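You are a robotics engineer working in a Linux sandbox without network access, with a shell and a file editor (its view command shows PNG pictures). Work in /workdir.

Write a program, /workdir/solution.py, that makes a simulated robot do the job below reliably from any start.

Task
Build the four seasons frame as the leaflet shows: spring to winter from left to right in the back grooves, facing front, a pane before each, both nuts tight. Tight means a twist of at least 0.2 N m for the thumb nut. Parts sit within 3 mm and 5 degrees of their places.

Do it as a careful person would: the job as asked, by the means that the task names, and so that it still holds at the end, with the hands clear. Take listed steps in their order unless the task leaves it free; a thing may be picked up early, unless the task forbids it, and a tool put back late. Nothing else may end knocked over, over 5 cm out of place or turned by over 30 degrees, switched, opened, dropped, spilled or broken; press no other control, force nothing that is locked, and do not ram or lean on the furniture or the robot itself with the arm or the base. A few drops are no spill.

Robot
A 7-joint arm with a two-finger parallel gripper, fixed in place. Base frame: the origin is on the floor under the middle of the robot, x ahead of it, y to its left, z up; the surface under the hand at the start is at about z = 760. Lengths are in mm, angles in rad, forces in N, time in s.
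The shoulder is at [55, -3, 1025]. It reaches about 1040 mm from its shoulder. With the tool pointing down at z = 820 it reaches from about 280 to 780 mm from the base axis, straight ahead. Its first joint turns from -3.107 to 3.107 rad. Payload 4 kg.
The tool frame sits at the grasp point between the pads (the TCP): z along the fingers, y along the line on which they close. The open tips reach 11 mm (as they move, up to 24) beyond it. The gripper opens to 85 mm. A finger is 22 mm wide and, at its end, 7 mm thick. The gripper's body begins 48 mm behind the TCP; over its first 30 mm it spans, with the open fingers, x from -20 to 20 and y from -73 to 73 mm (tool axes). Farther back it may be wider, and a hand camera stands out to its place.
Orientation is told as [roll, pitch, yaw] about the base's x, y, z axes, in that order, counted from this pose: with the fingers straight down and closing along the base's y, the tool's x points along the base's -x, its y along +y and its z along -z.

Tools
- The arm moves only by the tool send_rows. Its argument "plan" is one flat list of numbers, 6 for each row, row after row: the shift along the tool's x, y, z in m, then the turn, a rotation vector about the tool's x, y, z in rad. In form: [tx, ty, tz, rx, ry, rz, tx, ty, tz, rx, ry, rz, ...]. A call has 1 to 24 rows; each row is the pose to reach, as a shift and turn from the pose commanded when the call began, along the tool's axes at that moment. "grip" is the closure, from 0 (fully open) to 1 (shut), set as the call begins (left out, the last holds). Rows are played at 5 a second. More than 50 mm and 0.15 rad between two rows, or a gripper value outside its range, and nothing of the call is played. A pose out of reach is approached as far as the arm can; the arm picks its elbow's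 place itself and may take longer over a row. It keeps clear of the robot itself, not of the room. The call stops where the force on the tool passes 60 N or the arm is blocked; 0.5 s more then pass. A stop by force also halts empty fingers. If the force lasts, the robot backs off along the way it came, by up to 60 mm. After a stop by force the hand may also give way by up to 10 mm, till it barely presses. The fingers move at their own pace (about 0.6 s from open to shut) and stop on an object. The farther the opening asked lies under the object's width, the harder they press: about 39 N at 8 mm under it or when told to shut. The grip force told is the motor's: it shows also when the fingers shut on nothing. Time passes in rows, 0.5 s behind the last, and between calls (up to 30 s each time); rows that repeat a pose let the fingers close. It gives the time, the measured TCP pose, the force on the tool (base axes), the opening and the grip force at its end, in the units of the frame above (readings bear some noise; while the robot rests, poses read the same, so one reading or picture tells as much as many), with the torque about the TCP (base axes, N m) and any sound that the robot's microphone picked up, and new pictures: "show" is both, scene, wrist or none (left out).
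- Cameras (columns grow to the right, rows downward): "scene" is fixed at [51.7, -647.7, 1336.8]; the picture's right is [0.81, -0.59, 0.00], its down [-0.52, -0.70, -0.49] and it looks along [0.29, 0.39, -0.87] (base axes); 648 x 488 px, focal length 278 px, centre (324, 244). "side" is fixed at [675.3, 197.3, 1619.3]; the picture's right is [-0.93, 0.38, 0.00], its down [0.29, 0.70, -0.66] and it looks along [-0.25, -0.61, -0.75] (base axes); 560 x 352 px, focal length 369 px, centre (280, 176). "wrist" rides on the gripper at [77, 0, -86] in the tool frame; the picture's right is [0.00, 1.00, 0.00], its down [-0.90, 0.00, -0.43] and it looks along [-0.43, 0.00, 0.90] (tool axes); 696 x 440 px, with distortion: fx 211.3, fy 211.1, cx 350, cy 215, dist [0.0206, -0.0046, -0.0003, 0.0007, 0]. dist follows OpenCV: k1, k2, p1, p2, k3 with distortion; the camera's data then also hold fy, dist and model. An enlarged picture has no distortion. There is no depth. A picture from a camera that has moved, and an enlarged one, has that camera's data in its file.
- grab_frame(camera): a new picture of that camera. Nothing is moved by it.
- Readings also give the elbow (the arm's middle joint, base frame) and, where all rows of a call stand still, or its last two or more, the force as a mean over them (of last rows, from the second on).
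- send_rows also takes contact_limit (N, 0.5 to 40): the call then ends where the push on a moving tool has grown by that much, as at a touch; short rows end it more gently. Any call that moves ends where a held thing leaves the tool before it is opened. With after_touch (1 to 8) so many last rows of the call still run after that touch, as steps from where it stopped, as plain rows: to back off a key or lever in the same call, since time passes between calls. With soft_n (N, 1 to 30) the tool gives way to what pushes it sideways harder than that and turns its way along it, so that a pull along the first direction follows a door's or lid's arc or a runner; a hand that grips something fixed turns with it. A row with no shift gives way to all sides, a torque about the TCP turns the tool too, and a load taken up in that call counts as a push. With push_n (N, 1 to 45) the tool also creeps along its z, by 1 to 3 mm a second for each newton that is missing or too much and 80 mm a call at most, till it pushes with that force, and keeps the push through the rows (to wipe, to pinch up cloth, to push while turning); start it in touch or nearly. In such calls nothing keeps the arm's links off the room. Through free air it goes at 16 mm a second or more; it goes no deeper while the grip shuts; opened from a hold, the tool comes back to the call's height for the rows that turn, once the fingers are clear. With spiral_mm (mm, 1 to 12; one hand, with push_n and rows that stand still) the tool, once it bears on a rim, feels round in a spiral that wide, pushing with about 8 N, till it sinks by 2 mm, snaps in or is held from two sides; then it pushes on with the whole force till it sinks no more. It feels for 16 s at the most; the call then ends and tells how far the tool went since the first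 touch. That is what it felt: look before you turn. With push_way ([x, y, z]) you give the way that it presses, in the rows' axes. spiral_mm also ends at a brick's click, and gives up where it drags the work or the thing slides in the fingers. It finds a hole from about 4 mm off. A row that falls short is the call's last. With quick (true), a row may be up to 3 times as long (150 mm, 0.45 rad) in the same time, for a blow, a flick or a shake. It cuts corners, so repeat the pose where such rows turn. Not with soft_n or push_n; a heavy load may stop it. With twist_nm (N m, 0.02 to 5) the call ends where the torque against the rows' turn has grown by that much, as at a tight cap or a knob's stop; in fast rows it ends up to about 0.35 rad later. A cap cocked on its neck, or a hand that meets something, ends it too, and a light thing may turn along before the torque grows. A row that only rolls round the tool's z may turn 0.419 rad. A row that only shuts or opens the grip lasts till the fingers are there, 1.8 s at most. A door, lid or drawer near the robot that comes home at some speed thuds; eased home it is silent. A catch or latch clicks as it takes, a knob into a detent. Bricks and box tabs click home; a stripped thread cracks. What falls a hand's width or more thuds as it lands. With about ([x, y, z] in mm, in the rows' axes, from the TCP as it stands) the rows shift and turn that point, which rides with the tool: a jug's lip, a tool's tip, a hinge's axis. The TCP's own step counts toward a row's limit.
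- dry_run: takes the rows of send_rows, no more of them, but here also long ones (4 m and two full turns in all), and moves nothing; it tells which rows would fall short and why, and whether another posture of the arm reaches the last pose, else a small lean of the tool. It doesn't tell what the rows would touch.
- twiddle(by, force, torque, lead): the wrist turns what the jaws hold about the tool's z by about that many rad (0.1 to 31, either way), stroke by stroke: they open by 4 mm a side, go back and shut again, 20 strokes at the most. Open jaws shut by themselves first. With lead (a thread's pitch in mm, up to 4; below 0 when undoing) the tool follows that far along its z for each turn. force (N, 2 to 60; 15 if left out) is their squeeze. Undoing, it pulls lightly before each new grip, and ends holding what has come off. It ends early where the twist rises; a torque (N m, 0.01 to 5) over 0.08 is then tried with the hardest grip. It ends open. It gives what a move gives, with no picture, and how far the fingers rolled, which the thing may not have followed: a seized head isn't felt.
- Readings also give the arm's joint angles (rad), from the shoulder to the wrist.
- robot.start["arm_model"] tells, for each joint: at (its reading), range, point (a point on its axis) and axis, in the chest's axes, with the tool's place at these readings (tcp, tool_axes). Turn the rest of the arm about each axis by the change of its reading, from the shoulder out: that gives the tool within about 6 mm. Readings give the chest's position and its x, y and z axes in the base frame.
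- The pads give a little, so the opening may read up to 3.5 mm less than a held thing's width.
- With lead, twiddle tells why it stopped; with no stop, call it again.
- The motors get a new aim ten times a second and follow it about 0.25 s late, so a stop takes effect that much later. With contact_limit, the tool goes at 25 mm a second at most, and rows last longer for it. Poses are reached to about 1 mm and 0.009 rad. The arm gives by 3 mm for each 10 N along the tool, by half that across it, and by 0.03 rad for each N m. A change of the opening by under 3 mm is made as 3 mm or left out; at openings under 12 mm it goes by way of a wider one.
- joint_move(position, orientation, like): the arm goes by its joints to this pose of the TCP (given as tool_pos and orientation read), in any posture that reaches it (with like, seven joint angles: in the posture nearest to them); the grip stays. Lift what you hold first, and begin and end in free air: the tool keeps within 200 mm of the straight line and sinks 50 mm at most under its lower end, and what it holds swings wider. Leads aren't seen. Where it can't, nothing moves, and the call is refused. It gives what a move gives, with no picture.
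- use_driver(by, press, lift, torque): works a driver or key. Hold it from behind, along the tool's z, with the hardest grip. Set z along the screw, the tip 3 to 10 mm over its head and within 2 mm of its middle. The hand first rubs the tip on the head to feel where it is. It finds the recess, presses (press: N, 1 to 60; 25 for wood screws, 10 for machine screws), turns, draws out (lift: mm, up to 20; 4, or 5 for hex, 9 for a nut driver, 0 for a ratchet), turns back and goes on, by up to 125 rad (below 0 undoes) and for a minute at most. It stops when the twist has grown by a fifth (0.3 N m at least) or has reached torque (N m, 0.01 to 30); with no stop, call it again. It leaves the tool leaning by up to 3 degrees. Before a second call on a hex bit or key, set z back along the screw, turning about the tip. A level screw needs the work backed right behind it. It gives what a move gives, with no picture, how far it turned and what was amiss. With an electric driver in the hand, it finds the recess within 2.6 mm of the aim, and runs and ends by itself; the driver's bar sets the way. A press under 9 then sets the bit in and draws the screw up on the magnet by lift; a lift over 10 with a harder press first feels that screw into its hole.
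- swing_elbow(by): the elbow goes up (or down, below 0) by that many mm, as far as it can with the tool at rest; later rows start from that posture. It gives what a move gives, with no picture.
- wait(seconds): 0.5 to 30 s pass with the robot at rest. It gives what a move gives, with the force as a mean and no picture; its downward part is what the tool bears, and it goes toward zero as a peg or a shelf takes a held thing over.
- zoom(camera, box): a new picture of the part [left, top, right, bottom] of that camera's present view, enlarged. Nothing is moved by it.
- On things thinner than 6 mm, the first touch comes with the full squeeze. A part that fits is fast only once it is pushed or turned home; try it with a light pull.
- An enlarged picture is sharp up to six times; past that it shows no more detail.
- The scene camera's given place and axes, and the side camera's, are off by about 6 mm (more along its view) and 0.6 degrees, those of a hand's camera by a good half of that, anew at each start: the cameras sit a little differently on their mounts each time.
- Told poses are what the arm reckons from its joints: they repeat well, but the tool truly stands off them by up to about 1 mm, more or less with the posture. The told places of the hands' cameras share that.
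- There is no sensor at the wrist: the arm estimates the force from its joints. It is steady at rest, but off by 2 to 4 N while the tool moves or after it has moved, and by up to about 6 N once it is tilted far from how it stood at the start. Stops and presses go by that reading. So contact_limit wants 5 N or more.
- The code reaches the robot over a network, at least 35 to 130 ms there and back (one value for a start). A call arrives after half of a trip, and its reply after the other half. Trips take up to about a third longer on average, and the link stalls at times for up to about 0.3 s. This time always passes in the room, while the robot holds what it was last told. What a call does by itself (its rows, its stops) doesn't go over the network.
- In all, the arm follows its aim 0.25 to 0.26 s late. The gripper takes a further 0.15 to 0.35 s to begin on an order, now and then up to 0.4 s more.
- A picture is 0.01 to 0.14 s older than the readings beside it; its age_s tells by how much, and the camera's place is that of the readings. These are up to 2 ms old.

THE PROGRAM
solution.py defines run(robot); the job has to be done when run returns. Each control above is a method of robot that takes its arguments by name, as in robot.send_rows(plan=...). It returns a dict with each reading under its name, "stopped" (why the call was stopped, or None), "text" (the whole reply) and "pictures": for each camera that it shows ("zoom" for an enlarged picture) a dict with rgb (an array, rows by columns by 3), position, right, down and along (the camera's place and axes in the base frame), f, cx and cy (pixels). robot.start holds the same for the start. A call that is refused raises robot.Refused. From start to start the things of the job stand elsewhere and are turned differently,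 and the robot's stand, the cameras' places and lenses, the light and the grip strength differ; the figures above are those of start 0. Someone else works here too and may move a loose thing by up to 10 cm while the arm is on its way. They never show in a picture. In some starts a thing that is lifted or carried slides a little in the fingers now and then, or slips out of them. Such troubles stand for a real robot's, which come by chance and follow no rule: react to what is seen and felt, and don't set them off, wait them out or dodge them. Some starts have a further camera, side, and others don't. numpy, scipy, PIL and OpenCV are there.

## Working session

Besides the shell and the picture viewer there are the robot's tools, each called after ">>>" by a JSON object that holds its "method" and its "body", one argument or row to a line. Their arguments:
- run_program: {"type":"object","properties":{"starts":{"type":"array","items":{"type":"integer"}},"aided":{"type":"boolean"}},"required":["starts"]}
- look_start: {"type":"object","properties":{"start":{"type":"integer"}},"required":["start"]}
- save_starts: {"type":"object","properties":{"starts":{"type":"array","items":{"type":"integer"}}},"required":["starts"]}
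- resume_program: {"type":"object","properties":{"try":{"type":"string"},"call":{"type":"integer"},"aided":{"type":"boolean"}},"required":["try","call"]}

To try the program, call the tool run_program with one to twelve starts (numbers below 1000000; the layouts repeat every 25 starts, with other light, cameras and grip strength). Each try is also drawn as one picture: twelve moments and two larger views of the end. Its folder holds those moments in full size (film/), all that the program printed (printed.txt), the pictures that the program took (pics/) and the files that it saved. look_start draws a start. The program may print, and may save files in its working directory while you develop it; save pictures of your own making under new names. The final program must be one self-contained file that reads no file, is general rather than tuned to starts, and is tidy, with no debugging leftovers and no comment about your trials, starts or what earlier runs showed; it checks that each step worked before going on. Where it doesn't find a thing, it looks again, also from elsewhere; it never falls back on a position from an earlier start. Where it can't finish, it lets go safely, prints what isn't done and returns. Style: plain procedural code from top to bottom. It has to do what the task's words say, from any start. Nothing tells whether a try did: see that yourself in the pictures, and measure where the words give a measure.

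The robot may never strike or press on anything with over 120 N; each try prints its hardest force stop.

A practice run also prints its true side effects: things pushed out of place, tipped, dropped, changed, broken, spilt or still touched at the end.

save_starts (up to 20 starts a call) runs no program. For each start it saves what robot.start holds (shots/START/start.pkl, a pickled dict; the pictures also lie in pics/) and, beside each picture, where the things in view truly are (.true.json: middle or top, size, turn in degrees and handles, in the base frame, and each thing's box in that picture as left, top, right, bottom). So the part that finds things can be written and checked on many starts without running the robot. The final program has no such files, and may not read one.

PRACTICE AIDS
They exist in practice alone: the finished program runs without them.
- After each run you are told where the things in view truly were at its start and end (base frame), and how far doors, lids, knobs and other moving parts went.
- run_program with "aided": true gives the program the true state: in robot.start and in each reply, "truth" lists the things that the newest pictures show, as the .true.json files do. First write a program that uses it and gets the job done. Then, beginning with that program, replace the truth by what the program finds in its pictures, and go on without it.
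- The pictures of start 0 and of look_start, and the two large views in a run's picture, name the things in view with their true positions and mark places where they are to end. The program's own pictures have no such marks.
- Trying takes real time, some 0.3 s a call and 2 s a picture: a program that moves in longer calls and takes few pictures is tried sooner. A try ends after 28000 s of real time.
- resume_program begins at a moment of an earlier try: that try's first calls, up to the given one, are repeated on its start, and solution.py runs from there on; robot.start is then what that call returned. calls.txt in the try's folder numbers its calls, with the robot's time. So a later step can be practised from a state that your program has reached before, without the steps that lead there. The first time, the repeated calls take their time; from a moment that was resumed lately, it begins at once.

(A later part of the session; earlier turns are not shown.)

```bash
cd /workdir && cat dev/p0_head.py dev/p1_vision.py
```

```text
"""Builds the four seasons frame: posts, pictures, panes, top rail and thumb nuts.

Lengths are in mm and angles in rad. Poses are 4 x 4 matrices in the robot's base frame.
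"""
from itertools import permutations, product

import cv2
import numpy as np
from numpy.linalg import inv
from scipy.ndimage import gaussian_filter1d, grey_dilation
from scipy.optimize import least_squares, linear_sum_assignment
from scipy.spatial.distance import cdist
from scipy.spatial.transform import Rotation

# The kit's measures. Heights on the frame count from the top face of its base.
TABLE_Z = 760.0
BASE_HEIGHT = 20.0
BASE_HALF_WIDTH = 33.9
PITCH = 63.4
MORTISES = (-PITCH, 0.0, PITCH)
BAYS = (-1.5 * PITCH, -0.5 * PITCH, 0.5 * PITCH, 1.5 * PITCH)
GROOVE_Y = 4.8
POST_TOP = 88.0
POST_LENGTH = 102.0
TENON = 14.0
STUD_X = 128.7
STUD_TOP = 108.0
PLATE_WIDTH, PLATE_HEIGHT = 56.0, 86.0
RAIL_LENGTH, RAIL_WIDTH, RAIL_HEIGHT = 280.0, 28.0, 10.0
NUT_RADIUS, NUT_HEIGHT, WHEEL_HEIGHT = 12.75, 13.0, 9.0
NUT_TOP = POST_TOP + RAIL_HEIGHT + NUT_HEIGHT
THREAD_PITCH = 1.0
NUT_GRIP = 8.5
RUN_DOWN_TORQUE, FINAL_TORQUE = 0.3, 0.45
# Where the fingertips usually grip each part, and its width there.
USUAL_GRIPS = {"post": ((0, 0, POST_LENGTH - 32), 14), "picture": ((0, 0, PLATE_HEIGHT - 24), 3),
               "pane": ((0, 0, PLATE_HEIGHT - 24), 3), "rail": ((38, 0, -3), RAIL_WIDTH)}
BOARD_HEIGHT = 8.0
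HOLDER_HEIGHT = 16.0
CARRY_HEIGHT, SWING_HEIGHT = 148.0, 290.0
# The colour of each picture's tree, as a share of its white border's.
SEASONS = {"spring": (0.86, 0.56, 0.70), "summer": (0.40, 0.58, 0.34),
           "autumn": (0.75, 0.42, 0.22), "winter": (0.47, 0.51, 0.63)}

# The robot.
TOOL_DOWN = np.diag([-1.0, 1.0, -1.0])
UPPER_ARM, FOREARM, WRIST_TO_TCP = 420.8, 314.4, 310.0
NEAR_REACH, EASY_REACH, FULL_REACH = 290.0, 716.0, 724.0
BEND_LIMIT, ROLL_LIMIT = 1.9, 3.15
PLAY, APPROACH = 12.0, 45.0
HAND_MARKS = np.array([(0.0, 0, 20), (0, 0, -30)])


class Setback(Exception):
    """A step did not work out as planned."""


# ---------------------------------------------------------------- geometry

def rot(vector):
    return Rotation.from_rotvec(vector).as_matrix()


def rot_z(angle):
    return rot([0.0, 0.0, angle])


def pose(position=(0, 0, 0), axes=np.eye(3)):
    """A 4 x 4 pose from a position and a matrix whose columns are the axes."""
    matrix = np.eye(4)
    matrix[:3, :3] = axes
    matrix[:3, 3] = position
    return matrix


def shifted(frame, step):
    """The frame after a shift and a turn (six numbers) along its own axes."""
    return frame @ pose(step[:3], rot(step[3:]))


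def apply(frame, points):
    return np.asarray(points, float) @ frame[:3, :3].T + frame[:3, 3]


def difference(start, end):
    """The shift and turn, along the axes of start, that lead to end."""
    step = inv(start) @ end
    return np.r_[step[:3, 3], Rotation.from_matrix(step[:3, :3]).as_rotvec()]


def heading(frame):
    return np.arctan2(frame[1, 0], frame[0, 0])


def lean(frame):
    return np.arccos(np.clip(frame[2, 2], -1, 1))


def turned_round(frame):
    return frame @ pose(axes=rot_z(np.pi))


def upright(frame):
    return pose(frame[:3, 3], rot_z(heading(frame)))


QUARTER_TURN = pose(axes=rot_z(np.pi / 2))


# ---------------------------------------------------------------- part models
# A model holds the edges that show in pictures and the boxes that hide things.

def outline(corners):
    return [(corners[i - 1], corners[i]) for i in range(len(corners))]


def rectangle(x0, x1, y0, y1, z):
    return outline([(x0, y0, z), (x1, y0, z), (x1, y1, z), (x0, y1, z)])


def circle(x, y, z, radius, sides=16):
    angles = np.arange(sides) * 2 * np.pi / sides
    return outline([(x + radius * np.cos(a), y + radius * np.sin(a), z) for a in angles])


def uprights(xs, ys, z0, z1):
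    return [((x, y, z0), (x, y, z1)) for x in xs for y in ys]


def box_edges(x0, x1, y0, y1, z0, z1):
    return (rectangle(x0, x1, y0, y1, z0) + rectangle(x0, x1, y0, y1, z1)
            + uprights((x0, x1), (y0, y1), z0, z1))


def model(edges, boxes):
    return {"edges": np.array(edges, float).reshape(-1, 2, 3),
            "boxes": [(np.eye(4), np.array(b, float).reshape(3, 2)) for b in boxes]}


def placed_boxes(part, frame):
    return [(frame @ own, np.array(limits)) for own, limits in part["boxes"]]


def combined(*placed):
    """One model from several (model, pose) pairs."""
    return {"edges": np.concatenate([apply(f, m["edges"]) for m, f in placed]),
            "boxes": [b for m, f in placed for b in placed_boxes(m, f)]}


def ribs(core, tip, z0, z1):
    """Edges and boxes of the three ribs that form the two grooves on a post's side."""
    edges = uprights([tip], (-12, 12), z0, z1) + uprights([tip], (-6.9, -2.7, 2.7, 6.9), z0, z1 - 4)
    boxes = []
    for y0, y1, top0, top1 in ((-12, -6.9, -12, -8.4), (-2.7, 2.7, -1.2, 1.2), (6.9, 12, 8.4, 12)):
        edges += [((tip, y0, z0), (tip, y1, z0)), ((tip, top0, z1), (tip, top1, z1))]
        boxes.append((min(core, tip), max(core, tip), y0, y1, z0, z1 - 1))
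    return edges, boxes


def with_grips(shape, bulk, *grips):
    """Adds what is needed to find and handle a loose part.

    bulk is its main box, and its twins are the half turns that leave that box where it is. Each grip tells an axis
    to close along, the width there, points to grip at, and how far at least the fingertips have to pass them.
    """
    limits = np.array(bulk, float).reshape(3, 2)
    middle = pose(limits.mean(1))
    twins = [middle @ np.diag([x, y, x * y, 1]) @ inv(middle) for x, y in ((1, 1), (-1, -1), (1, -1), (-1, 1))]
    return dict(shape, bulk=limits, twins=twins, grips=grips)


def post_model():
    """Origin: the middle of the tenon's end; z up the post and y through its two grooved sides."""
    edges = rectangle(-3, 3, -8, 8, 0) + uprights((-3, 3), (-8, 8), 0, TENON)
    boxes = [(-3, 3, -8, 8, 0, TENON), (-3, 3, -12, 12, TENON, POST_LENGTH)]
    for side in (-1, 1):
        more_edges, more_boxes = ribs(3 * side, 7 * side, TENON, POST_LENGTH)
        edges += more_edges + [((-7, 12 * side, z), (7, 12 * side, z)) for z in (TENON, POST_LENGTH)]
        boxes += more_boxes
    points = [(0, 0, z) for z in (36, 58, 74, 88)]
    return with_grips(combined((model(edges, boxes), QUARTER_TURN)), (-12, 12, -7, 7, TENON, POST_LENGTH),
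                      (0, 24, points, -2), (1, 14, points, -2))


def base_model():
    """Origin: the middle of the top face; x to the right and y to the back."""
    edges = rectangle(-144.9, 144.9, -BASE_HALF_WIDTH, BASE_HALF_WIDTH, 0)
    boxes = [(-145, 145, -BASE_HALF_WIDTH, BASE_HALF_WIDTH, -20, 0)]
    for x in MORTISES:
        edges += rectangle(x - 3.4, x + 3.4, -8.4, 8.4, 0)
    for side in (-1, 1):
        tip, core, back = (side * (2 * PITCH + d) for d in (-7, -3, 9))
        more_edges, more_boxes = ribs(core, tip, 0, POST_TOP)
        edges += more_edges + uprights([back], (-12, 12), 0, POST_TOP)
        for z in (0, POST_TOP):
            edges += [((tip, y, z), (back, y, z)) for y in (-12, 12)] + [((back, -12, z), (back, 12, z))]
        stud = side * STUD_X
        boxes += more_boxes + [(min(core, back), max(core, back), -12, 12, 0, POST_TOP),
                               (stud - 3.5, stud + 3.5, -3.5, 3.5, POST_TOP, STUD_TOP)]
    return model(edges, boxes)


def plate_model():
    """A picture or a pane. Origin: the middle of its lower edge; a picture faces along -y."""
    size = (-PLATE_WIDTH / 2, PLATE_WIDTH / 2, -1.5, 1.5, 0, PLATE_HEIGHT)
    return with_grips(model(box_edges(*size), [size]), size,
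                      (0, PLATE_WIDTH, [(0, 0, z) for z in (14, 28, 43, 58, 72)], 2.7),
                      (1, 3, [(x, 0, z) for x in (-14, 0, 14) for z in (14, 72)], 0))


def rail_model():
    """Origin: the middle of its underside."""
    size = (-RAIL_LENGTH / 2, RAIL_LENGTH / 2, -RAIL_WIDTH / 2, RAIL_WIDTH / 2, 0, RAIL_HEIGHT)
    holes = [e for x in (-STUD_X, STUD_X) for e in circle(x, 0, RAIL_HEIGHT, 4.0, 12)]
    points = [(x, 0, RAIL_HEIGHT / 2) for x in range(-90, 91, 30)]
    return with_grips(model(box_edges(*size) + holes, [size]), size,
                      (1, RAIL_WIDTH, points, 3.5), (2, RAIL_HEIGHT, points, 0))


def nut_model():
    """Origin: the middle of its top face."""
    edges = circle(0, 0, 0, 3.9, 12) + [e for z in (0, -WHEEL_HEIGHT) for e in circle(0, 0, z, NUT_RADIUS + 0.1, 24)]
    strip = model([], [(-0.96 * NUT_RADIUS, 0.96 * NUT_RADIUS, -3.3, 3.3, -WHEEL_HEIGHT, 0)])
    return combined((model(edges, []), np.eye(4)), *[(strip, pose(axes=rot_z(k * np.pi / 6))) for k in range(6)])


def post_board_model():
    """Origin: the middle of its top face."""
    sockets = [(-63, -47, y - 13, y + 13, 0, 16) for y in (-30, 38, 106)]
    rests = [(31, 79, y - 5, y + 5, 0, 8) for y in (-90, 90)]
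    return model(rectangle(-100, 100, -150, 150, 0), sockets + rests + [(-100, 100, -150, 150, -BOARD_HEIGHT, 0)])


def plate_board_model():
    """Origin: the middle of its top face."""
    holders = [(x - 33.7, x + 33.7, y - 7, y + 7, 0, HOLDER_HEIGHT) for x in (-48, 48) for y in (-100, -34, 32, 98)]
    return model(rectangle(-100, 100, -140, 140, 0) + [e for h in holders for e in rectangle(*h[:4], HOLDER_HEIGHT)],
                 holders + [(-100, 100, -140, 140, -BOARD_HEIGHT, 0)])


BASE, POST, PLATE, RAIL, NUT = base_model(), post_model(), plate_model(), rail_model(), nut_model()
ASSEMBLIES = {"base": BASE, "post board": post_board_model(), "plate board": plate_board_model()}


def kit_parts():
    """The loose parts in the leaflet's order, each with its place on its board and its seat in the frame."""
    def part(name, shape, board, place, seat):
        return {"name": name, "model": shape, "board": board, "place": place, "seat": seat, "state": "stored",
                "tried": []}

    rows = (-100, -34, 32, 98)
    parts = [part("post", POST, "post board", pose((-55, y, 2)) @ QUARTER_TURN, pose((x, 0, -TENON)) @ QUARTER_TURN)
             for y, x in zip((-30, 38, 106), MORTISES)]
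    parts += [part("picture", PLATE, "plate board", pose((48, y, 0)), None) for y in rows]
    parts += [part("pane", PLATE, "plate board", pose((-48, y, 0)), pose((x, -GROOVE_Y, 0)))
              for y, x in zip(rows, BAYS[::-1])]
    parts.append(part("rail", RAIL, "post board", pose((55, 0, 8)) @ QUARTER_TURN, pose((0, 0, POST_TOP))))
    return parts + [part("nut", NUT, None, None, pose((x, 0, NUT_TOP))) for x in (STUD_X, -STUD_X)]


def hand_boxes(tool, width):
    """Boxes that hold the fingers and the gripper's body at this opening."""
    half = width / 2
    tip = fingertip(width) + 1.5
    boxes = [(-40, 40, -75, 75, -120, -52)]
    for inner, outer, depth, z0, z1 in ((0.3, 9, 12.5, tip - 41, tip), (3, 17, 12.5, tip - 41, tip - 8),
                                        (3, 30, 16, -60, tip - 30), (3, 65, 21, -60, tip - 44)):
        boxes += [(-depth, depth, half + inner, half + outer, z0, z1),
                  (-depth, depth, -half - outer, -half - inner, z0, z1)]
    return placed_boxes(model([], boxes), tool)


def hand_balls(width):
    """Balls (x, y, z, radius in the tool's frame) that fill the hand at this opening, its camera and the wrist."""
    half, tip = width / 2, fingertip(width)
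    finger = [(x, half + y, tip, 0) for x in (-11, 0, 11) for y in (0, 7)]
    finger += [(x, half + 3.6, tip - z, 3.6) for x in (-7.4, 0, 7.4) for z in (5, 12)]
    finger += [(x, half + y, tip - z, 7) for x in (-6.5, 6.5) for y, z in ((7, 21), (10, 32), (18, 42))]
    finger += [(x, y, z, 9) for x in (-6, 6) for y, z in np.linspace((half + 23, tip - 51), (60, -76), 4)]
    finger += [(0, half / 2 + 8, tip - 68, 20), (78, 15, -96, 20), (78, 45, -96, 20)]
    trunk = [(0, 0, -100, 43), (50, 0, -120, 25)] + [(0, 0, -z, 50) for z in range(150, 340, 45)]
    return np.r_[finger, np.array(finger) * (1, -1, 1, 1), trunk]


def carried(frames, points):
    """Where the same points lie for each of many poses."""
    frames = np.asarray(frames)
    return points @ frames[:, :3, :3].transpose(0, 2, 1) + frames[:, None, :3, 3]


def box_gaps(points, boxes):
    """The distance from each point to the nearest box; negative inside one."""
    gaps = np.full(points.shape[:-1], np.inf)
    for frame, limits in boxes:
        outside = np.abs(apply(inv(frame), points) - limits.mean(1)) - np.ptp(limits, axis=1) / 2
        gaps = np.minimum(gaps, np.linalg.norm(np.maximum(outside, 0), axis=-1) + np.minimum(outside.max(-1), 0))
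    return gaps


def hand_gaps(tools, width, boxes):
    """For each tool pose, the distance from each of the hand's balls to the nearest box."""
    balls = hand_balls(width)
    return box_gaps(carried(tools, balls[:, :3]), boxes) - balls[:, 3]


def fingertip(width):
    """How far the fingertips reach beyond the TCP at this opening."""
    return float(np.interp(width, (0, 15, 30, 45, 60, 72, 85), (24.3, 24.2, 23.4, 21.7, 19, 15.8, 11)))


# ---------------------------------------------------------------- fitting models to pictures

def make_view(picture, frame, boxes=()):
    """A picture ready for measuring; frame is its camera's pose (right, down, along)."""
    level = np.log(picture["rgb"].astype(np.float32) + 12)
    features = np.dstack([level.mean(2), 2 * (level[..., 0] - level[..., 1]),
                          2 * (level[..., 1] - level[..., 2])])
    return {"rgb": picture["rgb"], "features": features, "frame": frame, "f": picture["f"],
            "centre": np.array([picture["cx"], picture["cy"]]) - 0.5, "boxes": list(boxes)}


def project(view, points):
    local = apply(inv(view["frame"]), points)
    return view["f"] * local[..., :2] / np.maximum(local[..., 2:], 1.0) + view["centre"]


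def in_sight(view, points, boxes, margin=3):
    """Which points lie inside the picture with no box between them and the camera."""
    pixels = project(view, points)
    size = np.array(view["rgb"].shape[1::-1])
    seen = np.all((pixels > margin) & (pixels < size - 1 - margin), axis=-1)
    seen &= apply(inv(view["frame"]), points)[..., 2] > 20
    for frame, limits in list(boxes) + view["boxes"]:
        back = inv(frame)
        eye = apply(back, view["frame"][:3, 3])
        ray = apply(back, points) - eye + 1e-9
        near, far = (limits[:, 0] + 0.15 - eye) / ray, (limits[:, 1] - 0.15 - eye) / ray
        enter, leave = np.minimum(near, far).max(-1), np.maximum(near, far).min(-1)
        seen &= ~((enter < leave) & (enter < 1) & (leave > 0))
    return seen


def sample(image, pixels):
    """The image's values at an array of pixel positions."""
    flat = pixels.reshape(-1, 2).astype(np.float32)
    padded = np.resize(flat, (-(-len(flat) // 1024), 1024, 2))
    values = cv2.remap(image, padded[..., 0], padded[..., 1], cv2.INTER_LINEAR,
                       borderMode=cv2.BORDER_REPLICATE)
    return values.reshape(-1, *image.shape[2:])[:len(flat)].reshape(*pixels.shape[:-1], *image.shape[2:])


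def edge_pieces(view, part, frame, others, reach):
    """Cuts the visible edges into pieces and reads the picture's contrast across each."""
    edges = part["edges"]
    ends = project(view, apply(frame, edges))
    counts = np.clip(np.ceil(np.linalg.norm(ends[:, 1] - ends[:, 0], axis=1) / 22), 1, 24).astype(int)
    owner = np.repeat(np.arange(len(edges)), counts)
    middle = np.concatenate([(np.arange(n) + 0.5) / n for n in counts])
    shares = middle[:, None] + np.linspace(-0.4, 0.4, 7) / counts[owner, None]
    points = edges[owner, :1] + shares[..., None] * (edges[owner, 1:] - edges[owner, :1])
    world = apply(frame, points)
    pixels = project(view, world)
    along = pixels[:, -1] - pixels[:, 0]
    length = np.linalg.norm(along, axis=1)
    keep = in_sight(view, world[:, ::3], placed_boxes(part, frame) + list(others)).all(1) & (length > 2)
    if not keep.any():
        return None
    points, pixels, along, length = points[keep, 3], pixels[keep], along[keep], length[keep]
    normal = np.c_[-along[:, 1], along[:, 0]] / length[:, None]
    offsets = np.arange(-reach, reach + 1)
    strips = sample(view["features"], pixels[:, :, None] + offsets[:, None] * normal[:, None, None])
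    slope = gaussian_filter1d(strips.mean(1), 1.0, axis=1, order=1)
    moves = [project(view, apply(shifted(frame, step), points)) for step in np.eye(6) * 1e-3]
    jacobian = np.stack([((m - pixels[:, 3]) * normal).sum(1) * 1e3 for m in moves], axis=1)
    scale = view["f"] / apply(inv(view["frame"]) @ frame, points)[:, 2]
    return {"points": points, "pixels": pixels[:, 3], "normal": normal, "jacobian": jacobian,
            "contrast": np.linalg.norm(slope, axis=2), "scale": scale, "edge": owner[keep],
            "weight": np.clip(length / 12, 0.3, 1.0)}


def gather_pieces(views, part, frame, others, reach):
    found = [(i, edge_pieces(view, part, frame, others, reach)) for i, view in enumerate(views)]
    found = [dict(p, view=np.full(len(p["edge"]), i)) for i, p in found if p is not None]
    if not found:
        return None
    pieces = {key: np.concatenate([p[key] for p in found]) for key in found[0]}
    contrast = pieces["contrast"]
    left, right = np.roll(contrast, 1, axis=1), np.roll(contrast, -1, axis=1)
    peak = (contrast >= left) & (contrast > right)
    peak[:, [0, -1]] = False
    excess = np.maximum(contrast - 1.5 * np.median(contrast, axis=1, keepdims=True), 0)
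    pieces["strength"] = peak * excess / (excess + 0.03) * pieces["weight"][:, None]
    pieces["offset"] = (np.arange(-reach, reach + 1)
                        + peak * 0.5 * (right - left) / np.maximum(2 * contrast - left - right, 1e-6))
    return pieces


def settle(pieces, step, prior, spread, widths):
    """Pulls a pose step onto the nearest edges, within ever narrower bands (pixels)."""
    rows = np.arange(len(pieces["edge"]))
    jacobian = pieces["jacobian"]
    noise = np.maximum(0.5, 0.15 * pieces["scale"])
    for width in widths:
        band = np.maximum(width, 1.6 * noise)
        miss = pieces["offset"] - (jacobian @ step)[:, None]
        support = pieces["strength"] * np.exp(-0.5 * (miss / band[:, None]) ** 2)
        best = support.argmax(1)
        support, offset = support[rows, best], pieces["offset"][rows, best]
        weight = support / band ** 2
        information = jacobian.T @ (weight[:, None] * jacobian) + np.diag(spread ** -2.0)
        step = np.linalg.solve(information, jacobian.T @ (weight * offset) + prior / spread ** 2)
    return step, support, offset, information


def fit(views, part, guess, spread, others=()):
    """The part's pose that matches the pictures best.

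    spread tells how far the guess may be off along and about the part's axes.
    The result's quality is the share of the visible edges that the pictures show.
    """
    spread = np.maximum(np.array(spread, float), 1e-5)
    nothing = {"frame": guess, "quality": 0.0, "count": 0}
    pieces = gather_pieces(views, part, guess, others, 4)
    if pieces is None:
        return nothing
    travel = np.linalg.norm(pieces["jacobian"] * spread, axis=1)
    reach = int(np.clip(3 * np.percentile(travel, 90) + 6, 8, 150))
    pieces = gather_pieces(views, part, guess, others, reach)
    blur = max(1.0, np.median(travel) / 7)
    landscape = grey_dilation(pieces["strength"], structure=np.zeros((1, 2 * int(blur) + 1)))
    landscape = gaussian_filter1d(landscape, blur, axis=1)
    trials = np.random.default_rng(0).normal(size=(6000, 6)) * 1.2
    trials[0] = 0
    columns = np.clip(np.rint((trials * spread) @ pieces["jacobian"].T).astype(int) + reach, 0, 2 * reach)
    scores = landscape[np.arange(len(landscape)), columns].sum(1)
    best_score, best_step = -np.inf, None
    for index in np.r_[0, np.argsort(-scores)[:24]]:
        step, support, _, _ = settle(pieces, trials[index] * spread, np.zeros(6), spread,
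                                     blur * np.array([2, 1.5, 1, 0.7, 0.4, 0, 0]))
        score = support.sum() - 0.01 * len(support) * np.sum((step / spread) ** 2) / 2
        if score > best_score:
            best_score, best_step = score, step
    frame = shifted(guess, best_step)
    for _ in range(2):
        pieces = gather_pieces(views, part, frame, others, 10)
        if pieces is None:
            return nothing
        step, support, offset, information = settle(pieces, np.zeros(6), difference(frame, guess),
                                                    spread, (2, 1.5, 1, 0))
        frame = shifted(frame, step)
    return {"frame": frame, "quality": support.sum() / pieces["weight"].sum(), "count": len(support),
            "doubt": np.sqrt(np.diag(inv(information))), "support": support, "pieces": pieces,
            "matches": pieces["pixels"] + offset[:, None] * pieces["normal"]}
```

```bash
cd /workdir && cat dev/p1b_search.py dev/p2_motion.py
```

```text
# ---------------------------------------------------------------- searching pictures for a part in any pose

def line_maps(view, lines, width):
    """For each of twelve directions, a map of how near each pixel is to a line that runs that way."""
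    canvas = np.full((12, *view["rgb"].shape[:2]), 255, np.uint8)
    for start, end in lines:
        turn = np.arctan2(*(end - start)[::-1]) * 12 / np.pi
        for index in range(int(np.ceil(turn - 0.8)), int(np.floor(turn + 0.8)) + 1):
            cv2.line(canvas[index % 12], *(tuple(np.rint(p).astype(int).tolist()) for p in (start, end)), 0)
    maps = np.exp(-0.5 * (np.array([cv2.distanceTransform(c, cv2.DIST_L2, 3) for c in canvas]).clip(0, 50) / width) ** 2)
    maps[:, [0, -1]] = maps[:, :, [0, -1]] = 0
    return maps


def on_lines(maps, lines):
    """The share of each line, given by its end pixels, that the maps show."""
    along = lines[..., 1, :] - lines[..., 0, :]
    index = np.rint(np.arctan2(along[..., 1], along[..., 0]) * 12 / np.pi).astype(int) % 12
    pixels = lines[..., :1, :] + np.linspace(0.06, 0.94, 8)[:, None] * along[..., None, :]
    pixels = np.clip(np.rint(pixels).astype(int), 0, np.array(maps.shape[:0:-1]) - 1)
    return maps[index[..., None], pixels[..., 1], pixels[..., 0]].mean(-1)


def strange_lines(view, boxes):
    """The straight edges in a view that none of the known boxes accounts for."""
    lines = []
    for channel, gain in zip(view["features"].transpose(2, 0, 1), (110, 250, 250)):
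        grey = np.clip(128 + gain * (channel - np.median(channel)), 0, 255).astype(np.uint8)
        found = cv2.createLineSegmentDetector().detect(grey)[0]
        lines += [] if found is None else list(found.reshape(-1, 2, 2))
    lines = np.array([line for line in lines if np.linalg.norm(line[1] - line[0]) > 10]).reshape(-1, 2, 2)
    edges = np.concatenate([apply(frame, box_edges(*limits.ravel())) for frame, limits in boxes])
    steps = np.linspace(edges[:, 0], edges[:, 1], 7, axis=1)
    pieces = np.stack([steps[:, :-1], steps[:, 1:]], axis=2).reshape(-1, 2, 3)
    known = project(view, pieces[in_sight(view, pieces.mean(1), boxes, -100)])
    return lines[on_lines(line_maps(view, known, 2.0), lines) < 0.7]


def sight_rays(view, pixels):
    return np.concatenate([(pixels - view["centre"]) / view["f"], np.ones_like(pixels[..., :1])], -1) @ view["frame"][:3, :3].T


def lines_in_space(views, lines, maps, table):
    """The clearest straight edges above the table that several views agree on."""
    found = []
    for first, second in permutations(range(len(views)), 2):
        eye, other_eye = views[first]["frame"][:3, 3], views[second]["frame"][:3, 3]
        rays = sight_rays(views[first], lines[first])
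        normals = np.cross(*sight_rays(views[second], lines[second]).transpose(1, 0, 2))
        depth = (normals @ (other_eye - eye)) / (rays @ normals.T + 1e-12)
        ends = (eye + depth[..., None] * rays[:, :, None]).transpose(0, 2, 1, 3).reshape(-1, 2, 3)
        length = np.linalg.norm(ends[:, 1] - ends[:, 0], axis=1)
        found.append(ends[(np.abs(ends[..., 2] - table - 70).max(1) < 78) & (length > 22) & (length < RAIL_LENGTH)])
    ends = np.concatenate(found)
    shown = np.mean([on_lines(m, project(v, ends)) for v, m in zip(views, maps)], axis=0)
    ends = ends[np.argsort(-shown ** 3 * np.minimum(np.linalg.norm(ends[:, 1] - ends[:, 0], axis=1), 80))[:1500]]
    chosen = []
    for line in ends:
        if len(chosen) < 50 and not any(min(np.abs(line - c).max(), np.abs(line[::-1] - c).max()) < 5 for c in chosen):
            chosen.append(line)
    return chosen


def boxes_along(line, half):
    """Poses of a box with these half sizes that have one of its long edges on the line."""
    length = np.linalg.norm(line[1] - line[0])
    way = (line[1] - line[0]) / length
    first = Rotation.align_vectors([way], [(0, 0, 1)])[0].as_matrix()
    turns = first @ rot(np.outer(np.radians(np.arange(0, 360, 5)), (0, 0, 1)))
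    frames = []
    for axis in np.flatnonzero((half > 20) & (2 * half > length - 6)):
        order = np.roll([0, 1, 2], 2 - axis)
        spare = max(half[axis] - length / 2, 0) + 2
        for slide, side in product(np.linspace(-spare, spare, 2 + int(spare / 2)), (-1, 1)):
            batch = np.tile(np.eye(4), (len(turns), 1, 1))
            batch[:, :3, order] = turns
            batch[:, :3, 3] = line.mean(0) + turns @ (half[order[0]], side * half[order[1]], slide)
            frames.append(batch)
    return np.concatenate(frames) if frames else np.zeros((0, 4, 4))


def search_views(views, part, boxes, table):
    """Likely poses of a part that may lie or lean anywhere among the known boxes, the likeliest first."""
    lines = [strange_lines(view, boxes) for view in views]
    maps = [line_maps(view, found, 1.8) for view, found in zip(views, lines)]
    limits = part["bulk"]
    half = np.ptp(limits, axis=1) / 2
    edges = np.array(box_edges(*np.outer(half, (-1, 1)).ravel()))
    weights = np.linalg.norm(edges[:, 1] - edges[:, 0], axis=1).clip(0, 80)
    edges, weights = edges[weights > 9], weights[weights > 9]
    grid = np.array(list(product(*[np.linspace(-h, h, 2 + int(h / 5)) for h in half])))
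    guesses = []
    for line in lines_in_space(views, lines, maps, table):
        frames = boxes_along(line, half)
        ends = carried(frames, edges.reshape(-1, 3)).reshape(len(frames), len(edges), 2, 3)
        score = sum(on_lines(m, project(v, ends)) @ weights for v, m in zip(views, maps)) / weights.sum() / len(views)
        best = np.argsort(-score)[:12]
        gaps = box_gaps(carried(frames[best], grid), boxes).min(1)
        guesses += list(zip(score[best] - 0.03 * np.maximum(np.abs(gaps) - 3, 0), frames[best]))
    chosen = []
    for score, frame in sorted(guesses, key=lambda g: -g[0]):
        points = apply(frame, edges[:, 0])
        if len(chosen) < 4 and score > 0.3 and all(cdist(points, other).min(1).max() > 7 for _, other in chosen):
            chosen.append((frame @ pose(-limits.mean(1)), points))
            debug(round(score, 2), frame[:3, 3].round())
    return [frame for frame, _ in chosen]


# ---------------------------------------------------------------- moving and looking
# "job" is one dict that holds the robot, its latest readings and all that has been found.

def note(job, reply):
    """Keeps the readings of a reply, and makes sure that what the fingers held is still in them."""
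    axes = Rotation.from_euler("xyz", reply["orientation"]).as_matrix() @ TOOL_DOWN
    job.update(tool=pose(reply["tool_pos"], axes), width=reply["width"], joints=reply["joint angles"])
    if job["held"] is not None and (job["width"] < job["hold width"] - 2.2 or "left the tool" in str(reply["stopped"])):
        job["part"]["last seen"] = job["tool"] @ job["held"]
        job["held"] = None
        raise Setback("a %s slipped out of the fingers" % job["part"]["name"])
    return reply


def closure(width):
    """The grip value that opens the fingers to this width."""
    return float(np.clip(1 - width / 85.0, 0, 1))


def tool_pose(position, azimuth, pitch=0.0):
    """Fingers down, camera on the side of the azimuth; pitch swings the fingers to that side."""
    return pose(position, rot_z(azimuth + np.pi) @ TOOL_DOWN @ rot([0, pitch, 0]))


def raised(frame, height):
    return pose((0, 0, height)) @ frame


def wrap(angle):
    return (angle + np.pi) % (2 * np.pi) - np.pi


def bearing(frame):
    return np.arctan2(frame[1, 3], frame[0, 3])


def arm_span(job, tools):
    """For each tool pose, the line from the shoulder to the wrist."""
    return carried(tools, np.array([[0, 0, -WRIST_TO_TCP]]))[:, 0] - job["shoulder"]


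def workable(job, tools, reach=EASY_REACH):
    """Which tool poses the arm can take with its elbow up."""
    tools, arm = np.asarray(tools), arm_span(job, tools)
    span, level = np.linalg.norm(arm, axis=1), np.linalg.norm(arm[:, :2], axis=1)
    dip = np.arctan2(-arm[:, 2], level) + np.arccos(
        np.clip((FOREARM ** 2 + span ** 2 - UPPER_ARM ** 2) / (2 * FOREARM * span), -1, 1))
    forearm = np.c_[arm[:, :2] * (np.cos(dip) / level)[:, None], -np.sin(dip)]
    return ((span > NEAR_REACH) & (span < reach) & (tools[:, 2, 2] < 0.1)
            & (np.sum(forearm * tools[:, :3, 2], axis=1) > np.cos(BEND_LIMIT)))


def within_reach(job, tool):
    """The pose, shifted toward or away from the robot as far as is needed to reach it."""
    arm = arm_span(job, [tool])[0]
    level = np.linalg.norm(arm[:2])
    wanted = np.clip(level, *np.sqrt(np.maximum(np.square([NEAR_REACH, EASY_REACH]) - arm[2] ** 2, 0)))
    return pose((*arm[:2] * (wanted / level - 1), 0)) @ tool


def follow(job, poses, stride=40.0, **options):
    """Moves the tool along straight lines through the poses. Tells whether it got through."""
    path, start = [], job["aim"]
    for end in poses:
        step = difference(start, end)
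        count = max(1, int(np.ceil(max(np.linalg.norm(step[:3]) / stride, np.linalg.norm(step[3:]) / 0.13))))
        path += [shifted(start, step * (k + 1) / count) for k in range(count)]
        start = end
    for first in range(0, len(path), 24):
        rows = [difference(job["aim"], p) * (1e-3, 1e-3, 1e-3, 1, 1, 1) for p in path[first:first + 24]]
        reply = note(job, job["robot"].send_rows(plan=np.ravel(rows).tolist(), **options))
        job["aim"] = path[first:first + 24][-1]
        if reply["stopped"]:
            job["aim"] = job["tool"]
            return False
    return True


def glide(job, poses, stride=40.0, **options):
    """A move through free air, which ends at rest."""
    if not follow(job, list(poses) + [poses[-1]], stride, **options):
        raise Setback("the arm was stopped on its way")
    miss = difference(job["aim"], job["tool"])
    job["aim"] = shifted(job["aim"], 0.3 * miss)
    if np.linalg.norm(miss[:3]) > 6:
        raise Setback("the arm did not reach its pose")


def travel(job, goal, height, **options):
    """Up to a safe height, across, and down to the goal; the wrist turns the way its joint allows."""
    start = job["aim"]
    over_start, over_goal = (within_reach(job, raised(end, max(0, height - end[2, 3]))) for end in (start, goal))
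    turn = wrap(heading(goal) - heading(start))
    roll = job["joints"][6] + turn - wrap(bearing(goal) - bearing(start))
    if abs(roll) > ROLL_LIMIT:
        turn -= 2 * np.pi * np.sign(roll)
    way = [over_start]
    if abs(turn) > 2:
        way.append(pose((over_start[:3, 3] + over_goal[:3, 3]) / 2, rot_z(turn / 2) @ start[:3, :3]))
    glide(job, way + [over_goal, goal], **options)


def move_joints(job, goal):
    """Goes to a pose in free air by the arm's joints, and ends in its natural posture."""
    arm = arm_span(job, [goal])[0]
    angles = Rotation.from_matrix(goal[:3, :3] @ TOOL_DOWN).as_euler("xyz")
    like = [float(np.arctan2(arm[1], arm[0])), 0.3, 0, 1.8, 0, float(1.2 - 1.7 * lean(goal @ pose(axes=TOOL_DOWN))), 0]
    reply = note(job, job["robot"].joint_move(position=goal[:3, 3].tolist(), orientation=angles.tolist(), like=like))
    job["aim"] = job["tool"] if reply["stopped"] else goal
    if reply["stopped"]:
        raise Setback("the arm was stopped on its way")


def swing(job, goal):
    """Rises high above the table and there goes over the goal, in the goal's attitude."""
    start, end = (within_reach(job, raised(p, job["table"] + SWING_HEIGHT - p[2, 3])) for p in (job["aim"], goal))
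    glide(job, [within_reach(job, raised(job["aim"], np.clip(start[2, 3] - job["aim"][2, 3], 0, 60))), start])
    move_joints(job, end)


def align(job, goal, point):
    """Brings a point that rides with the tool over the place that it has at the goal pose."""
    glide(job, [goal], 15)
    for _ in range(2):
        miss = apply(job["tool"], point) - apply(goal, point)
        if np.linalg.norm(miss[:2]) < 0.6:
            break
        job["aim"] = pose(miss) @ goal
        follow(job, [goal, goal])


def set_opening(job, width):
    """Opens or shuts the fingers where they are, and tells the opening that results."""
    note(job, job["robot"].send_rows(plan=[0.0] * 6, grip=closure(width)))
    return job["width"]


def release(job, width):
    """Lets go of what the fingers hold."""
    job["part"]["last seen"] = job["tool"] @ job["held"]
    job["held"] = None
    set_opening(job, width)


def touch(job, depth):
    """Lowers the tool until what it holds bears on something. Tells whether it did within depth."""
    floor = job["aim"][2, 3] - depth
    while not follow(job, [raised(job["aim"], floor - job["aim"][2, 3])], 1.5, contact_limit=6):
        start = job["tool"][2, 3]
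        follow(job, [raised(job["aim"], -2)] * 2)
        if job["tool"][2, 3] > start - 1.1:
            return True
    return False


def picture_frame(picture):
    axes = np.array([picture["right"], picture["down"], picture["along"]], float).T
    return pose(picture["position"], Rotation.from_matrix(axes).as_matrix())


def look(job, points=None, margin=12):
    """A view from the hand's camera, enlarged as far as it still shows these points."""
    lens = job["lens"]
    size = np.array(lens["rgb"].shape[1::-1], float)
    centre, half = size / 2, size / 2
    if points is not None:
        eye = {"frame": job["tool"] @ job["mount"] @ job["correction"], "f": lens["f"],
               "centre": np.array([lens["cx"], lens["cy"]])}
        pixels = np.clip(project(eye, points), 0, size)
        low, high = pixels.min(0) - margin, pixels.max(0) + margin
        half = size / 2 * np.clip(np.max((high - low) / size), 1 / 6, 1)
        centre = np.clip((low + high) / 2, half, size - half)
    box = np.r_[centre - half, centre + half].tolist()
    picture = job["robot"].zoom(camera="wrist", box=box)["pictures"]["zoom"]
    return make_view(picture, picture_frame(picture) @ job["correction"], hand_boxes(job["tool"], job["width"]))


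def in_hand(job, view):
    """The view with all its poses counted from the tool."""
    back = inv(job["tool"])
    return dict(view, frame=back @ view["frame"], boxes=[(back @ f, limits) for f, limits in view["boxes"]])


def corners(part, frame):
    return apply(frame, part["edges"].reshape(-1, 3))


def camera_pose(job, eye, azimuth, pitch=0.0):
    """The tool pose that puts the hand's camera at eye, or nearer to the robot if that is too far."""
    tool = tool_pose(eye, azimuth, pitch)
    tool[:3, 3] -= tool[:3, :3] @ job["mount"][:3, 3]
    return within_reach(job, tool)


def look_around(job, points, offsets, height, pitch):
    """Views of some points from above, from eyes that are offset from their middle (outward, leftward)."""
    middle = np.mean(points, axis=0)
    azimuth = np.arctan2(middle[1], middle[0])
    views = []
    for outward, leftward in offsets:
        eye = np.r_[middle[:2], job["table"]] + rot_z(azimuth) @ (outward, leftward, height)
        travel(job, camera_pose(job, eye, azimuth, pitch), job["table"] + 175, grip=0.0)
        views.append(look(job, points))
    return views
```

```bash
cd /workdir && cat dev/p3_find.py
```

```text
# ---------------------------------------------------------------- finding the things

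def top_view(view, height, cell, half_size):
    """The view's features redrawn on a level plane below its camera, and that map's corner."""
    corner = view["frame"][:2, 3] - half_size
    steps = np.arange(0, 2 * half_size, cell)
    points = np.stack(np.broadcast_arrays(corner[0] + steps, corner[1] + steps[:, None], height), axis=-1)
    seen = in_sight(view, points, [])
    return sample(view["features"], project(view, points)), seen, corner


def rectangles(view, height, length, width, tint, cell=3.0, half_size=660.0, count=4):
    """The likeliest poses of a level rectangle of this size, judged by the contrast along its sides.

    tint weighs brightness, redness and yellowness so that the rectangle stands out from its ground.
    """
    chart, seen, corner = top_view(view, height, cell, half_size)
    seen = cv2.erode(seen.astype(np.uint8), np.ones((7, 7), np.uint8))
    chart = cv2.GaussianBlur(chart @ np.array(tint, np.float32), (0, 0), 1.2)
    slope_y, slope_x = (np.gradient(chart, axis=a) * seen for a in (0, 1))
    size = len(chart)
    spans = (int(round(length / cell / 2)), int(round(width / cell / 2)))
    candidates = []
    for angle in np.radians(np.arange(0, 180, 2)):
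        warp = cv2.getRotationMatrix2D((size / 2, size / 2), np.degrees(angle), 1)
        cos, sin = float(np.cos(angle)), float(np.sin(angle))
        score = 0
        for axis, slope in enumerate((cos * slope_x + sin * slope_y, cos * slope_y - sin * slope_x)):
            window = (1, spans[1]) if axis == 0 else (spans[0], 1)
            side = cv2.blur(cv2.warpAffine(slope / (np.abs(slope) + 0.04), warp, (size, size)), window)
            for sign in (-1, 1):
                for along in (-spans[1 - axis] // 2, spans[1 - axis] // 2):
                    score = score + sign * np.roll(side, (sign * spans[axis], along), (1 - axis, axis))
        peaks = (score == cv2.dilate(score, np.ones((15, 15), np.uint8))) & (score > max(2.0, 0.7 * score.max()))
        for row, column in np.argwhere(peaks):
            spot = corner + cell * cv2.invertAffineTransform(warp) @ (column, row, 1)
            candidates.append((score[row, column], pose((*spot, height), rot_z(angle))))
    chosen = []
    for _, frame in sorted(candidates, key=lambda c: -c[0]):
        if len(chosen) < count and all(np.linalg.norm(frame[:2, 3] - f[:2, 3]) > width / 2 for f in chosen):
            chosen.append(frame)
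    return chosen


def assembly(job, name, without=None):
    """The model of the base or of a board with the parts that are on it now."""
    parts = [p for p in job["parts"] if p is not without]
    if name == "base":
        return combined((BASE, np.eye(4)), *[(p["model"], p["seat"]) for p in parts if p["state"] == "built"])
    return combined((ASSEMBLIES[name], np.eye(4)),
                    *[(p["model"], p["place"]) for p in parts if p["board"] == name and p["state"] == "stored"])


def known_boxes(job, without=None):
    """The boxes of the table, and of the base and the boards with all that is on them."""
    table = (job["base"], np.array([(-700, 700), (-400, 600), (-BASE_HEIGHT - 40, -BASE_HEIGHT)]))
    return [table] + [box for name in ASSEMBLIES for box in placed_boxes(assembly(job, name, without), job[name])]


def survey_pose(direction, radius=450.0, height=420.0):
    """A high pose from which the hand's camera looks straight down."""
    return tool_pose((radius * np.cos(direction), radius * np.sin(direction), TABLE_Z + height), direction, 0.44)


def find_assembly(job, name, view):
    """The pose of the base or of a board in a survey view, or None."""
    shape = assembly(job, name)
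    height = job["table"] + (BASE_HEIGHT if name == "base" else BOARD_HEIGHT)
    length, width = 2 * shape["edges"][:4, 0, :2].max(0)
    best = {"quality": 0.0}
    for guess in rectangles(view, height, length, width, (0, -0.5, -0.5) if name == "base" else (-1, 0, 0)):
        close = look(job, corners(shape, guess))
        for frame in (guess, turned_round(guess)):
            found = fit([close], shape, frame, (6, 6, 3, 0.004, 0.004, 0.025))
            if found["count"] > 30 and found["quality"] > best["quality"]:
                best = found
        if best["quality"] > 0.4:
            return upright(best["frame"])
    return None


def survey(job):
    """Finds the base and the boards from above, looking from further places for those not seen."""
    missing = list(ASSEMBLIES)
    for direction, radius in ((-0.75, 450), (-0.35, 480), (-1.15, 480), (-0.75, 350), (0.05, 450), (-1.5, 450)):
        travel(job, survey_pose(direction, radius), job["table"] + 260, grip=0.0)
        view = look(job)
        for name in list(missing):
            frame = find_assembly(job, name, view)
            if frame is not None:
                reversed_ = name in job and frame[:2, 0] @ job[name][:2, 0] < 0
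                job[name] = turned_round(frame) if reversed_ else frame
                missing.remove(name)
        if not missing:
            return
    raise Setback("the %s was not found" % " and the ".join(missing))


def sight_assembly(job, name, views, spread, others=()):
    """Measures the base or a board anew in some views. Tells whether it is still about where it was."""
    found = fit(views, assembly(job, name), job[name], spread, others)
    if found["quality"] > 0.3 and found["count"] > 20:
        job[name] = upright(found["frame"])
        return True
    return False


def calibrate(job):
    """Views the base from several sides, and works out its pose and how the hand's camera truly sits."""
    base = job["base"]
    sightings = []
    for spot, turn, pitch in (((0, 0, 230), 1.57, 0.0), ((0, 0, 175), 3.0, 0.0), ((0, -60, 190), 1.57, -0.35),
                              ((-70, 0, 160), 0.0, 0.0), ((40, 0, 175), -0.9, 0.0), ((-30, 0, 260), 0.0, 0.3),
                              ((60, 0, 170), 0.0, -0.3)):
        azimuth = heading(job["base"]) + turn
        glide(job, [tool_pose(apply(base, spot), azimuth, pitch)])
        view = look(job, corners(BASE, base))
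        found = fit([view], BASE, base, (5, 5, 3, 0.008, 0.008, 0.015))
        if found["quality"] > 0.35:
            sightings.append((view, found))
    if len(sightings) < 5:
        raise Setback("the base was not seen well enough")

    def misses(x):
        parts = [x / (3, 3, 3, 0.006, 0.006, 0.006, 10, 10, 0.5, 0.001, 0.001, 0.1)]
        for view, found in sightings:
            pieces = found["pieces"]
            seen = project(dict(view, frame=shifted(view["frame"], x[:6])), apply(shifted(level, x[6:]), pieces["points"]))
            miss = ((seen - found["matches"]) * pieces["normal"]).sum(1) / pieces["scale"]
            parts.append(miss * np.sqrt(found["support"]) / 0.5)
        return np.concatenate(parts)

    level = pose((*base[:2, 3], job["table"] + BASE_HEIGHT), base[:3, :3])
    x = least_squares(misses, np.zeros(12), loss="soft_l1", x_scale="jac").x
    job["correction"] = shifted(job["correction"], x[:6])
    job["base"] = upright(shifted(level, x[6:]))


def patch_colour(view, frame, xs, zs):
    """The median colour of a patch on a picture's face."""
    grid = np.stack(np.broadcast_arrays(np.array(xs, float), -1.5, np.array(zs, float)[:, None]), axis=-1)
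    return np.median(sample(view["rgb"], project(view, apply(frame, grid))).reshape(-1, 3), axis=0) + 1.0


def face_print(view, frame, boxes):
    """The colours on a grid over a picture's face, and which of them the view shows."""
    points = apply(frame, [(x, -1.6, z) for x in range(-26, 27, 2) for z in range(24, 85, 2)])
    seen = in_sight(view, points, list(boxes) + placed_boxes(PLATE, frame))
    return sample(view["features"], project(view, points)), seen


def likeness(part, views, frame, boxes):
    """How well, up to 1, the views show a picture's face with the picture in this pose."""
    best = 0.0
    for view in views:
        colours, seen = face_print(view, frame, boxes)
        if seen.mean() > 0.4:
            first, second = (c[seen] - c[seen].mean(0) for c in (colours, part["print"]))
            best = max(best, np.sum(first * second) / (np.linalg.norm(first) * np.linalg.norm(second) + 1e-6))
    return best


def read_seasons(job):
    """Looks at the pictures from their front, names each by the colour of its tree and gives it its seat."""
    pictures = [p for p in job["parts"] if p["name"] == "picture"]
    shape = assembly(job, "plate board")
    for board in (job["plate board"], turned_round(job["plate board"])):
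        travel(job, camera_pose(job, apply(board, (48, -170, 330)), heading(job["base"])), job["table"] + 200)
        board = upright(fit([look(job, corners(shape, board))], shape, board, (6, 6, 3, 0.002, 0.002, 0.012))["frame"])
        frames = [board @ p["place"] for p in pictures]
        view = look(job, np.concatenate([corners(PLATE, f) for f in frames]))
        trees = np.log([patch_colour(view, f, range(-13, 14), range(48, 71))
                        / patch_colour(view, f, (-26, -25, -24, 24, 25, 26), range(45, 81)) for f in frames])
        gaps = trees[:, None] - np.log(list(SEASONS.values()))
        gaps = np.linalg.norm(gaps - 0.7 * gaps.mean(2, keepdims=True), axis=2)
        rows, columns = linear_sum_assignment(gaps)
        debug('season gaps', gaps.round(2).tolist())
        if gaps[rows, columns].mean() < 0.3:
            job["plate board"] = board
            for picture, frame, column in zip(pictures, frames, columns):
                picture.update(season=list(SEASONS)[column], seat=pose((BAYS[column], GROOVE_Y, 0)))
                picture["print"] = face_print(view, frame, [])[0]
            return
    raise Setback("the pictures could not be told apart")


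def sight_stored(job, part):
    """Looks at a part on its board from close by and tells its pose."""
    name = part["board"]
    frame = facing_out(job[name] @ part["place"]) if part["name"] == "rail" else job[name] @ part["place"]
    eye = np.r_[apply(frame, (50, -45, 0))[:2], job["table"] + 270]
    travel(job, camera_pose(job, eye, heading(frame)), job["table"] + 165, grip=closure(50))
    view = look(job, corners(part["model"], frame), 30)
    place = inv(job[name]) @ frame
    if not sight_assembly(job, name, [view], (4, 4, 2, 0.002, 0.002, 0.012)):
        raise Setback("the %s is not where it was" % name)
    part.update({"state": "loose", "last seen": job[name] @ place})
    found = fit([view], part["model"], part["last seen"], (0.7, 0.5, 0.4, 0.015, 0.004, 0.01), known_boxes(job))
    return found["frame"] if found["quality"] > 0.3 else find_loose(job, part)


def facing_out(frame):
    """The pose, turned round if need be, so that its x axis leads away from the robot."""
    return frame if frame[:2, 0] @ frame[:2, 3] > 0 else turned_round(frame)


def twin_of(part, views, frame, boxes):
    """Among the poses that look alike in outline, the one that a part most likely has."""
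    frames = [frame @ twin for twin in part["model"]["twins"]]
    if part["name"] == "post":
        return frame
    if part["name"] != "picture":
        return max(frames, key=lambda f: f[2, 2])
    scores = [likeness(part, views, f, boxes) for f in frames]
    debug('likeness', np.round(scores, 2))
    if max(scores) > 0.5:
        return frames[np.argmax(scores)]
    eye = np.mean([view["frame"][:3, 3] for view in views], axis=0)
    hidden = [f for f in frames if apply(inv(f), eye)[1] >= 0]
    return min(hidden, key=lambda f: np.linalg.norm((f - part["last seen"])[:2, 3]) + f[2, 3])


def sight_loose(job, part, guesses):
    """Looks closely where a loose part is thought to be and tells its pose, or None if it isn't there."""
    shape = part["model"]
    views = look_around(job, corners(shape, guesses[0]), ((-60, -70), (-60, 70), (60, 0)), 290, 0.2)
    boxes = known_boxes(job)
    sizes = np.ptp(shape["bulk"], axis=1)
    spread = np.r_[2, 2, 4, np.where(sizes == sizes.max(), 0.08, 3 / sizes.max())]
    twins = shape["twins"][::2] if part["name"] == "post" else shape["twins"][:1]
    found = max((fit(views, shape, guess @ twin, spread, boxes) for guess in guesses for twin in twins),
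                key=lambda f: f["quality"] * (f["count"] > 40))
    found = fit(views, shape, found["frame"], spread / 3, boxes)
    if found["quality"] < 0.42 or found["count"] <= 40:
        return None
    return twin_of(part, views, found["frame"], boxes)


def find_loose(job, part):
    """The pose of a part that is out of its place: it is sought where it was last, then all over the work."""
    frame = sight_loose(job, part, [part["last seen"]]) if part.pop("set down", False) else None
    spots = [part["last seen"][:3, 3]] + [apply(job["base"], (x, y, 0)) for y in (-40, 130) for x in (0, -270, 270)]
    while frame is None:
        if not spots:
            raise Setback("a %s was not found" % part["name"])
        zone = np.r_[spots.pop(0)[:2], job["table"] + 20] + [(x, y, 0) for x in (-130, 130) for y in (-130, 130)]
        views = look_around(job, zone, ((-120, -110), (-120, 110), (10, 0)), 350, 0.44)
        for name in ASSEMBLIES:
            sight_assembly(job, name, views, (4, 4, 1, 0.002, 0.002, 0.012))
        guesses = search_views(views, part["model"], known_boxes(job), job["table"])
        frame = sight_loose(job, part, guesses) if guesses else None
    part["last seen"] = frame
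    debug('found', part['name'], truth_in(job, part, frame))
    return frame


def brass_spots(view, height, cell=1.5, half_size=390.0):
    """Places of nut-sized spots that are yellower or shine brighter than all round them, the clearest first."""
    chart, seen, corner = top_view(view, height, cell, half_size)
    shifts = [(round(22 / cell * np.sin(a)), round(22 / cell * np.cos(a))) for a in np.arange(12) * np.pi / 6]
    score = 0
    for tint in ((0, 0.3, 1), (0.5, 0, -0.5)):
        level = cv2.GaussianBlur(chart @ np.array(tint, np.float32), (0, 0), 4.5 / cell)
        ring = np.sort([np.roll(level, shift, (0, 1)) for shift in shifts], axis=0)[-3]
        score = np.maximum(score, cv2.GaussianBlur(level - ring, (0, 0), 3 / cell) * seen)
    peaks = np.argwhere((score == cv2.dilate(score, np.ones((21, 21), np.uint8))) & (score > 0.12))
    peaks = sorted(peaks, key=lambda p: -score[tuple(p)])[:6]
    debug('spots', [((corner + cell * p[::-1]).round().tolist(), round(float(score[tuple(p)]), 2)) for p in peaks])
    return [np.r_[corner + cell * p[::-1], height] for p in peaks]


def match_nut(views, centre, slack):
    """The pose of a nut, lying flat or leaning, with its middle within about slack of centre, or None."""
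    leans = [tilt * np.array([np.cos(a), np.sin(a), 0]) for tilt in (0.55, 0.95) for a in np.arange(8) * np.pi / 4]
    needed, best = 0.38, None
    for turn, give in [((0, 0, 0), 0.005)] + [(turn, 0.2) for turn in leans]:
        guess = pose(centre, rot(turn)) @ pose((0, 0, NUT_HEIGHT / 2))
        found = fit(views, NUT, guess, (slack, slack, slack, give, give, 0))
        found = fit(views, NUT, found["frame"], (1, 1, 1, give / 2, give / 2, 0))
        flat = not np.any(turn)
        if found["quality"] > needed and found["count"] > 24 and (flat or 0.35 < lean(found["frame"]) < 1.2):
            needed, best = found["quality"] + 0.1 * flat, found["frame"]
        if needed > 0.65:
            break
    return best


def nut_middle(frame):
    return apply(frame, (0, 0, -NUT_HEIGHT / 2))


def around(point, radius):
    return point + radius * np.r_[np.eye(3), -np.eye(3)]


def sight_nut(job, centre):
    """Looks at a nut from two sides and tells its pose, or None if there is none."""
    height = max(265, centre[2] - job["table"] + 170)
    return match_nut(look_around(job, around(centre, 22), ((35, -60), (35, 60)), height, 0.0), centre, 3)


def nut_spots(job, view):
    """Where the middles of loose nuts may be: on the table, a board, the base or the rail."""
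    boxes, eye = known_boxes(job), view["frame"][:3, 3]
    studs = apply(job["base"], [(x, 0, 0) for x in (-STUD_X, STUD_X)])
    spots = []
    for spot in brass_spots(view, job["table"] + 13):
        for height in (NUT_TOP + BASE_HEIGHT - 3, BASE_HEIGHT + 9, 13):
            centre = eye + (spot - eye) * (eye[2] - job["table"] - height) / (eye[2] - spot[2])
            if box_gaps(centre - (0, 0, 13), boxes) < 1 and in_sight(view, centre, boxes):
                if cdist([centre[:2]], studs[:, :2]).min() > 12:
                    spots.append(centre)
                break
    return spots


def find_nut(job):
    """The pose of a loose nut, and the places of other spots that may be nuts."""
    eyes = [apply(job["post board"], spot) for spot in ((-20, -60, 330), (-80, -20, 400), (-20, 60, 400))]
    eyes += [apply(job["base"], (x, y, 380)) for x, y in ((80, -90), (80, 90), (-150, -90), (-150, 90), (420, -60))]
    for eye in eyes:
        travel(job, camera_pose(job, eye, np.arctan2(eye[1], eye[0]), 0.3), job["table"] + 200, grip=0.0)
        spots = nut_spots(job, look(job))
        for centre in spots:
            frame = match_nut([look(job, around(centre, 25))], centre, 3)
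            if frame is not None:
                frame = sight_nut(job, nut_middle(frame))
                if frame is not None:
                    return frame, [s for s in spots if s is not centre]
                break
    raise Setback("a thumb nut was not found")
```

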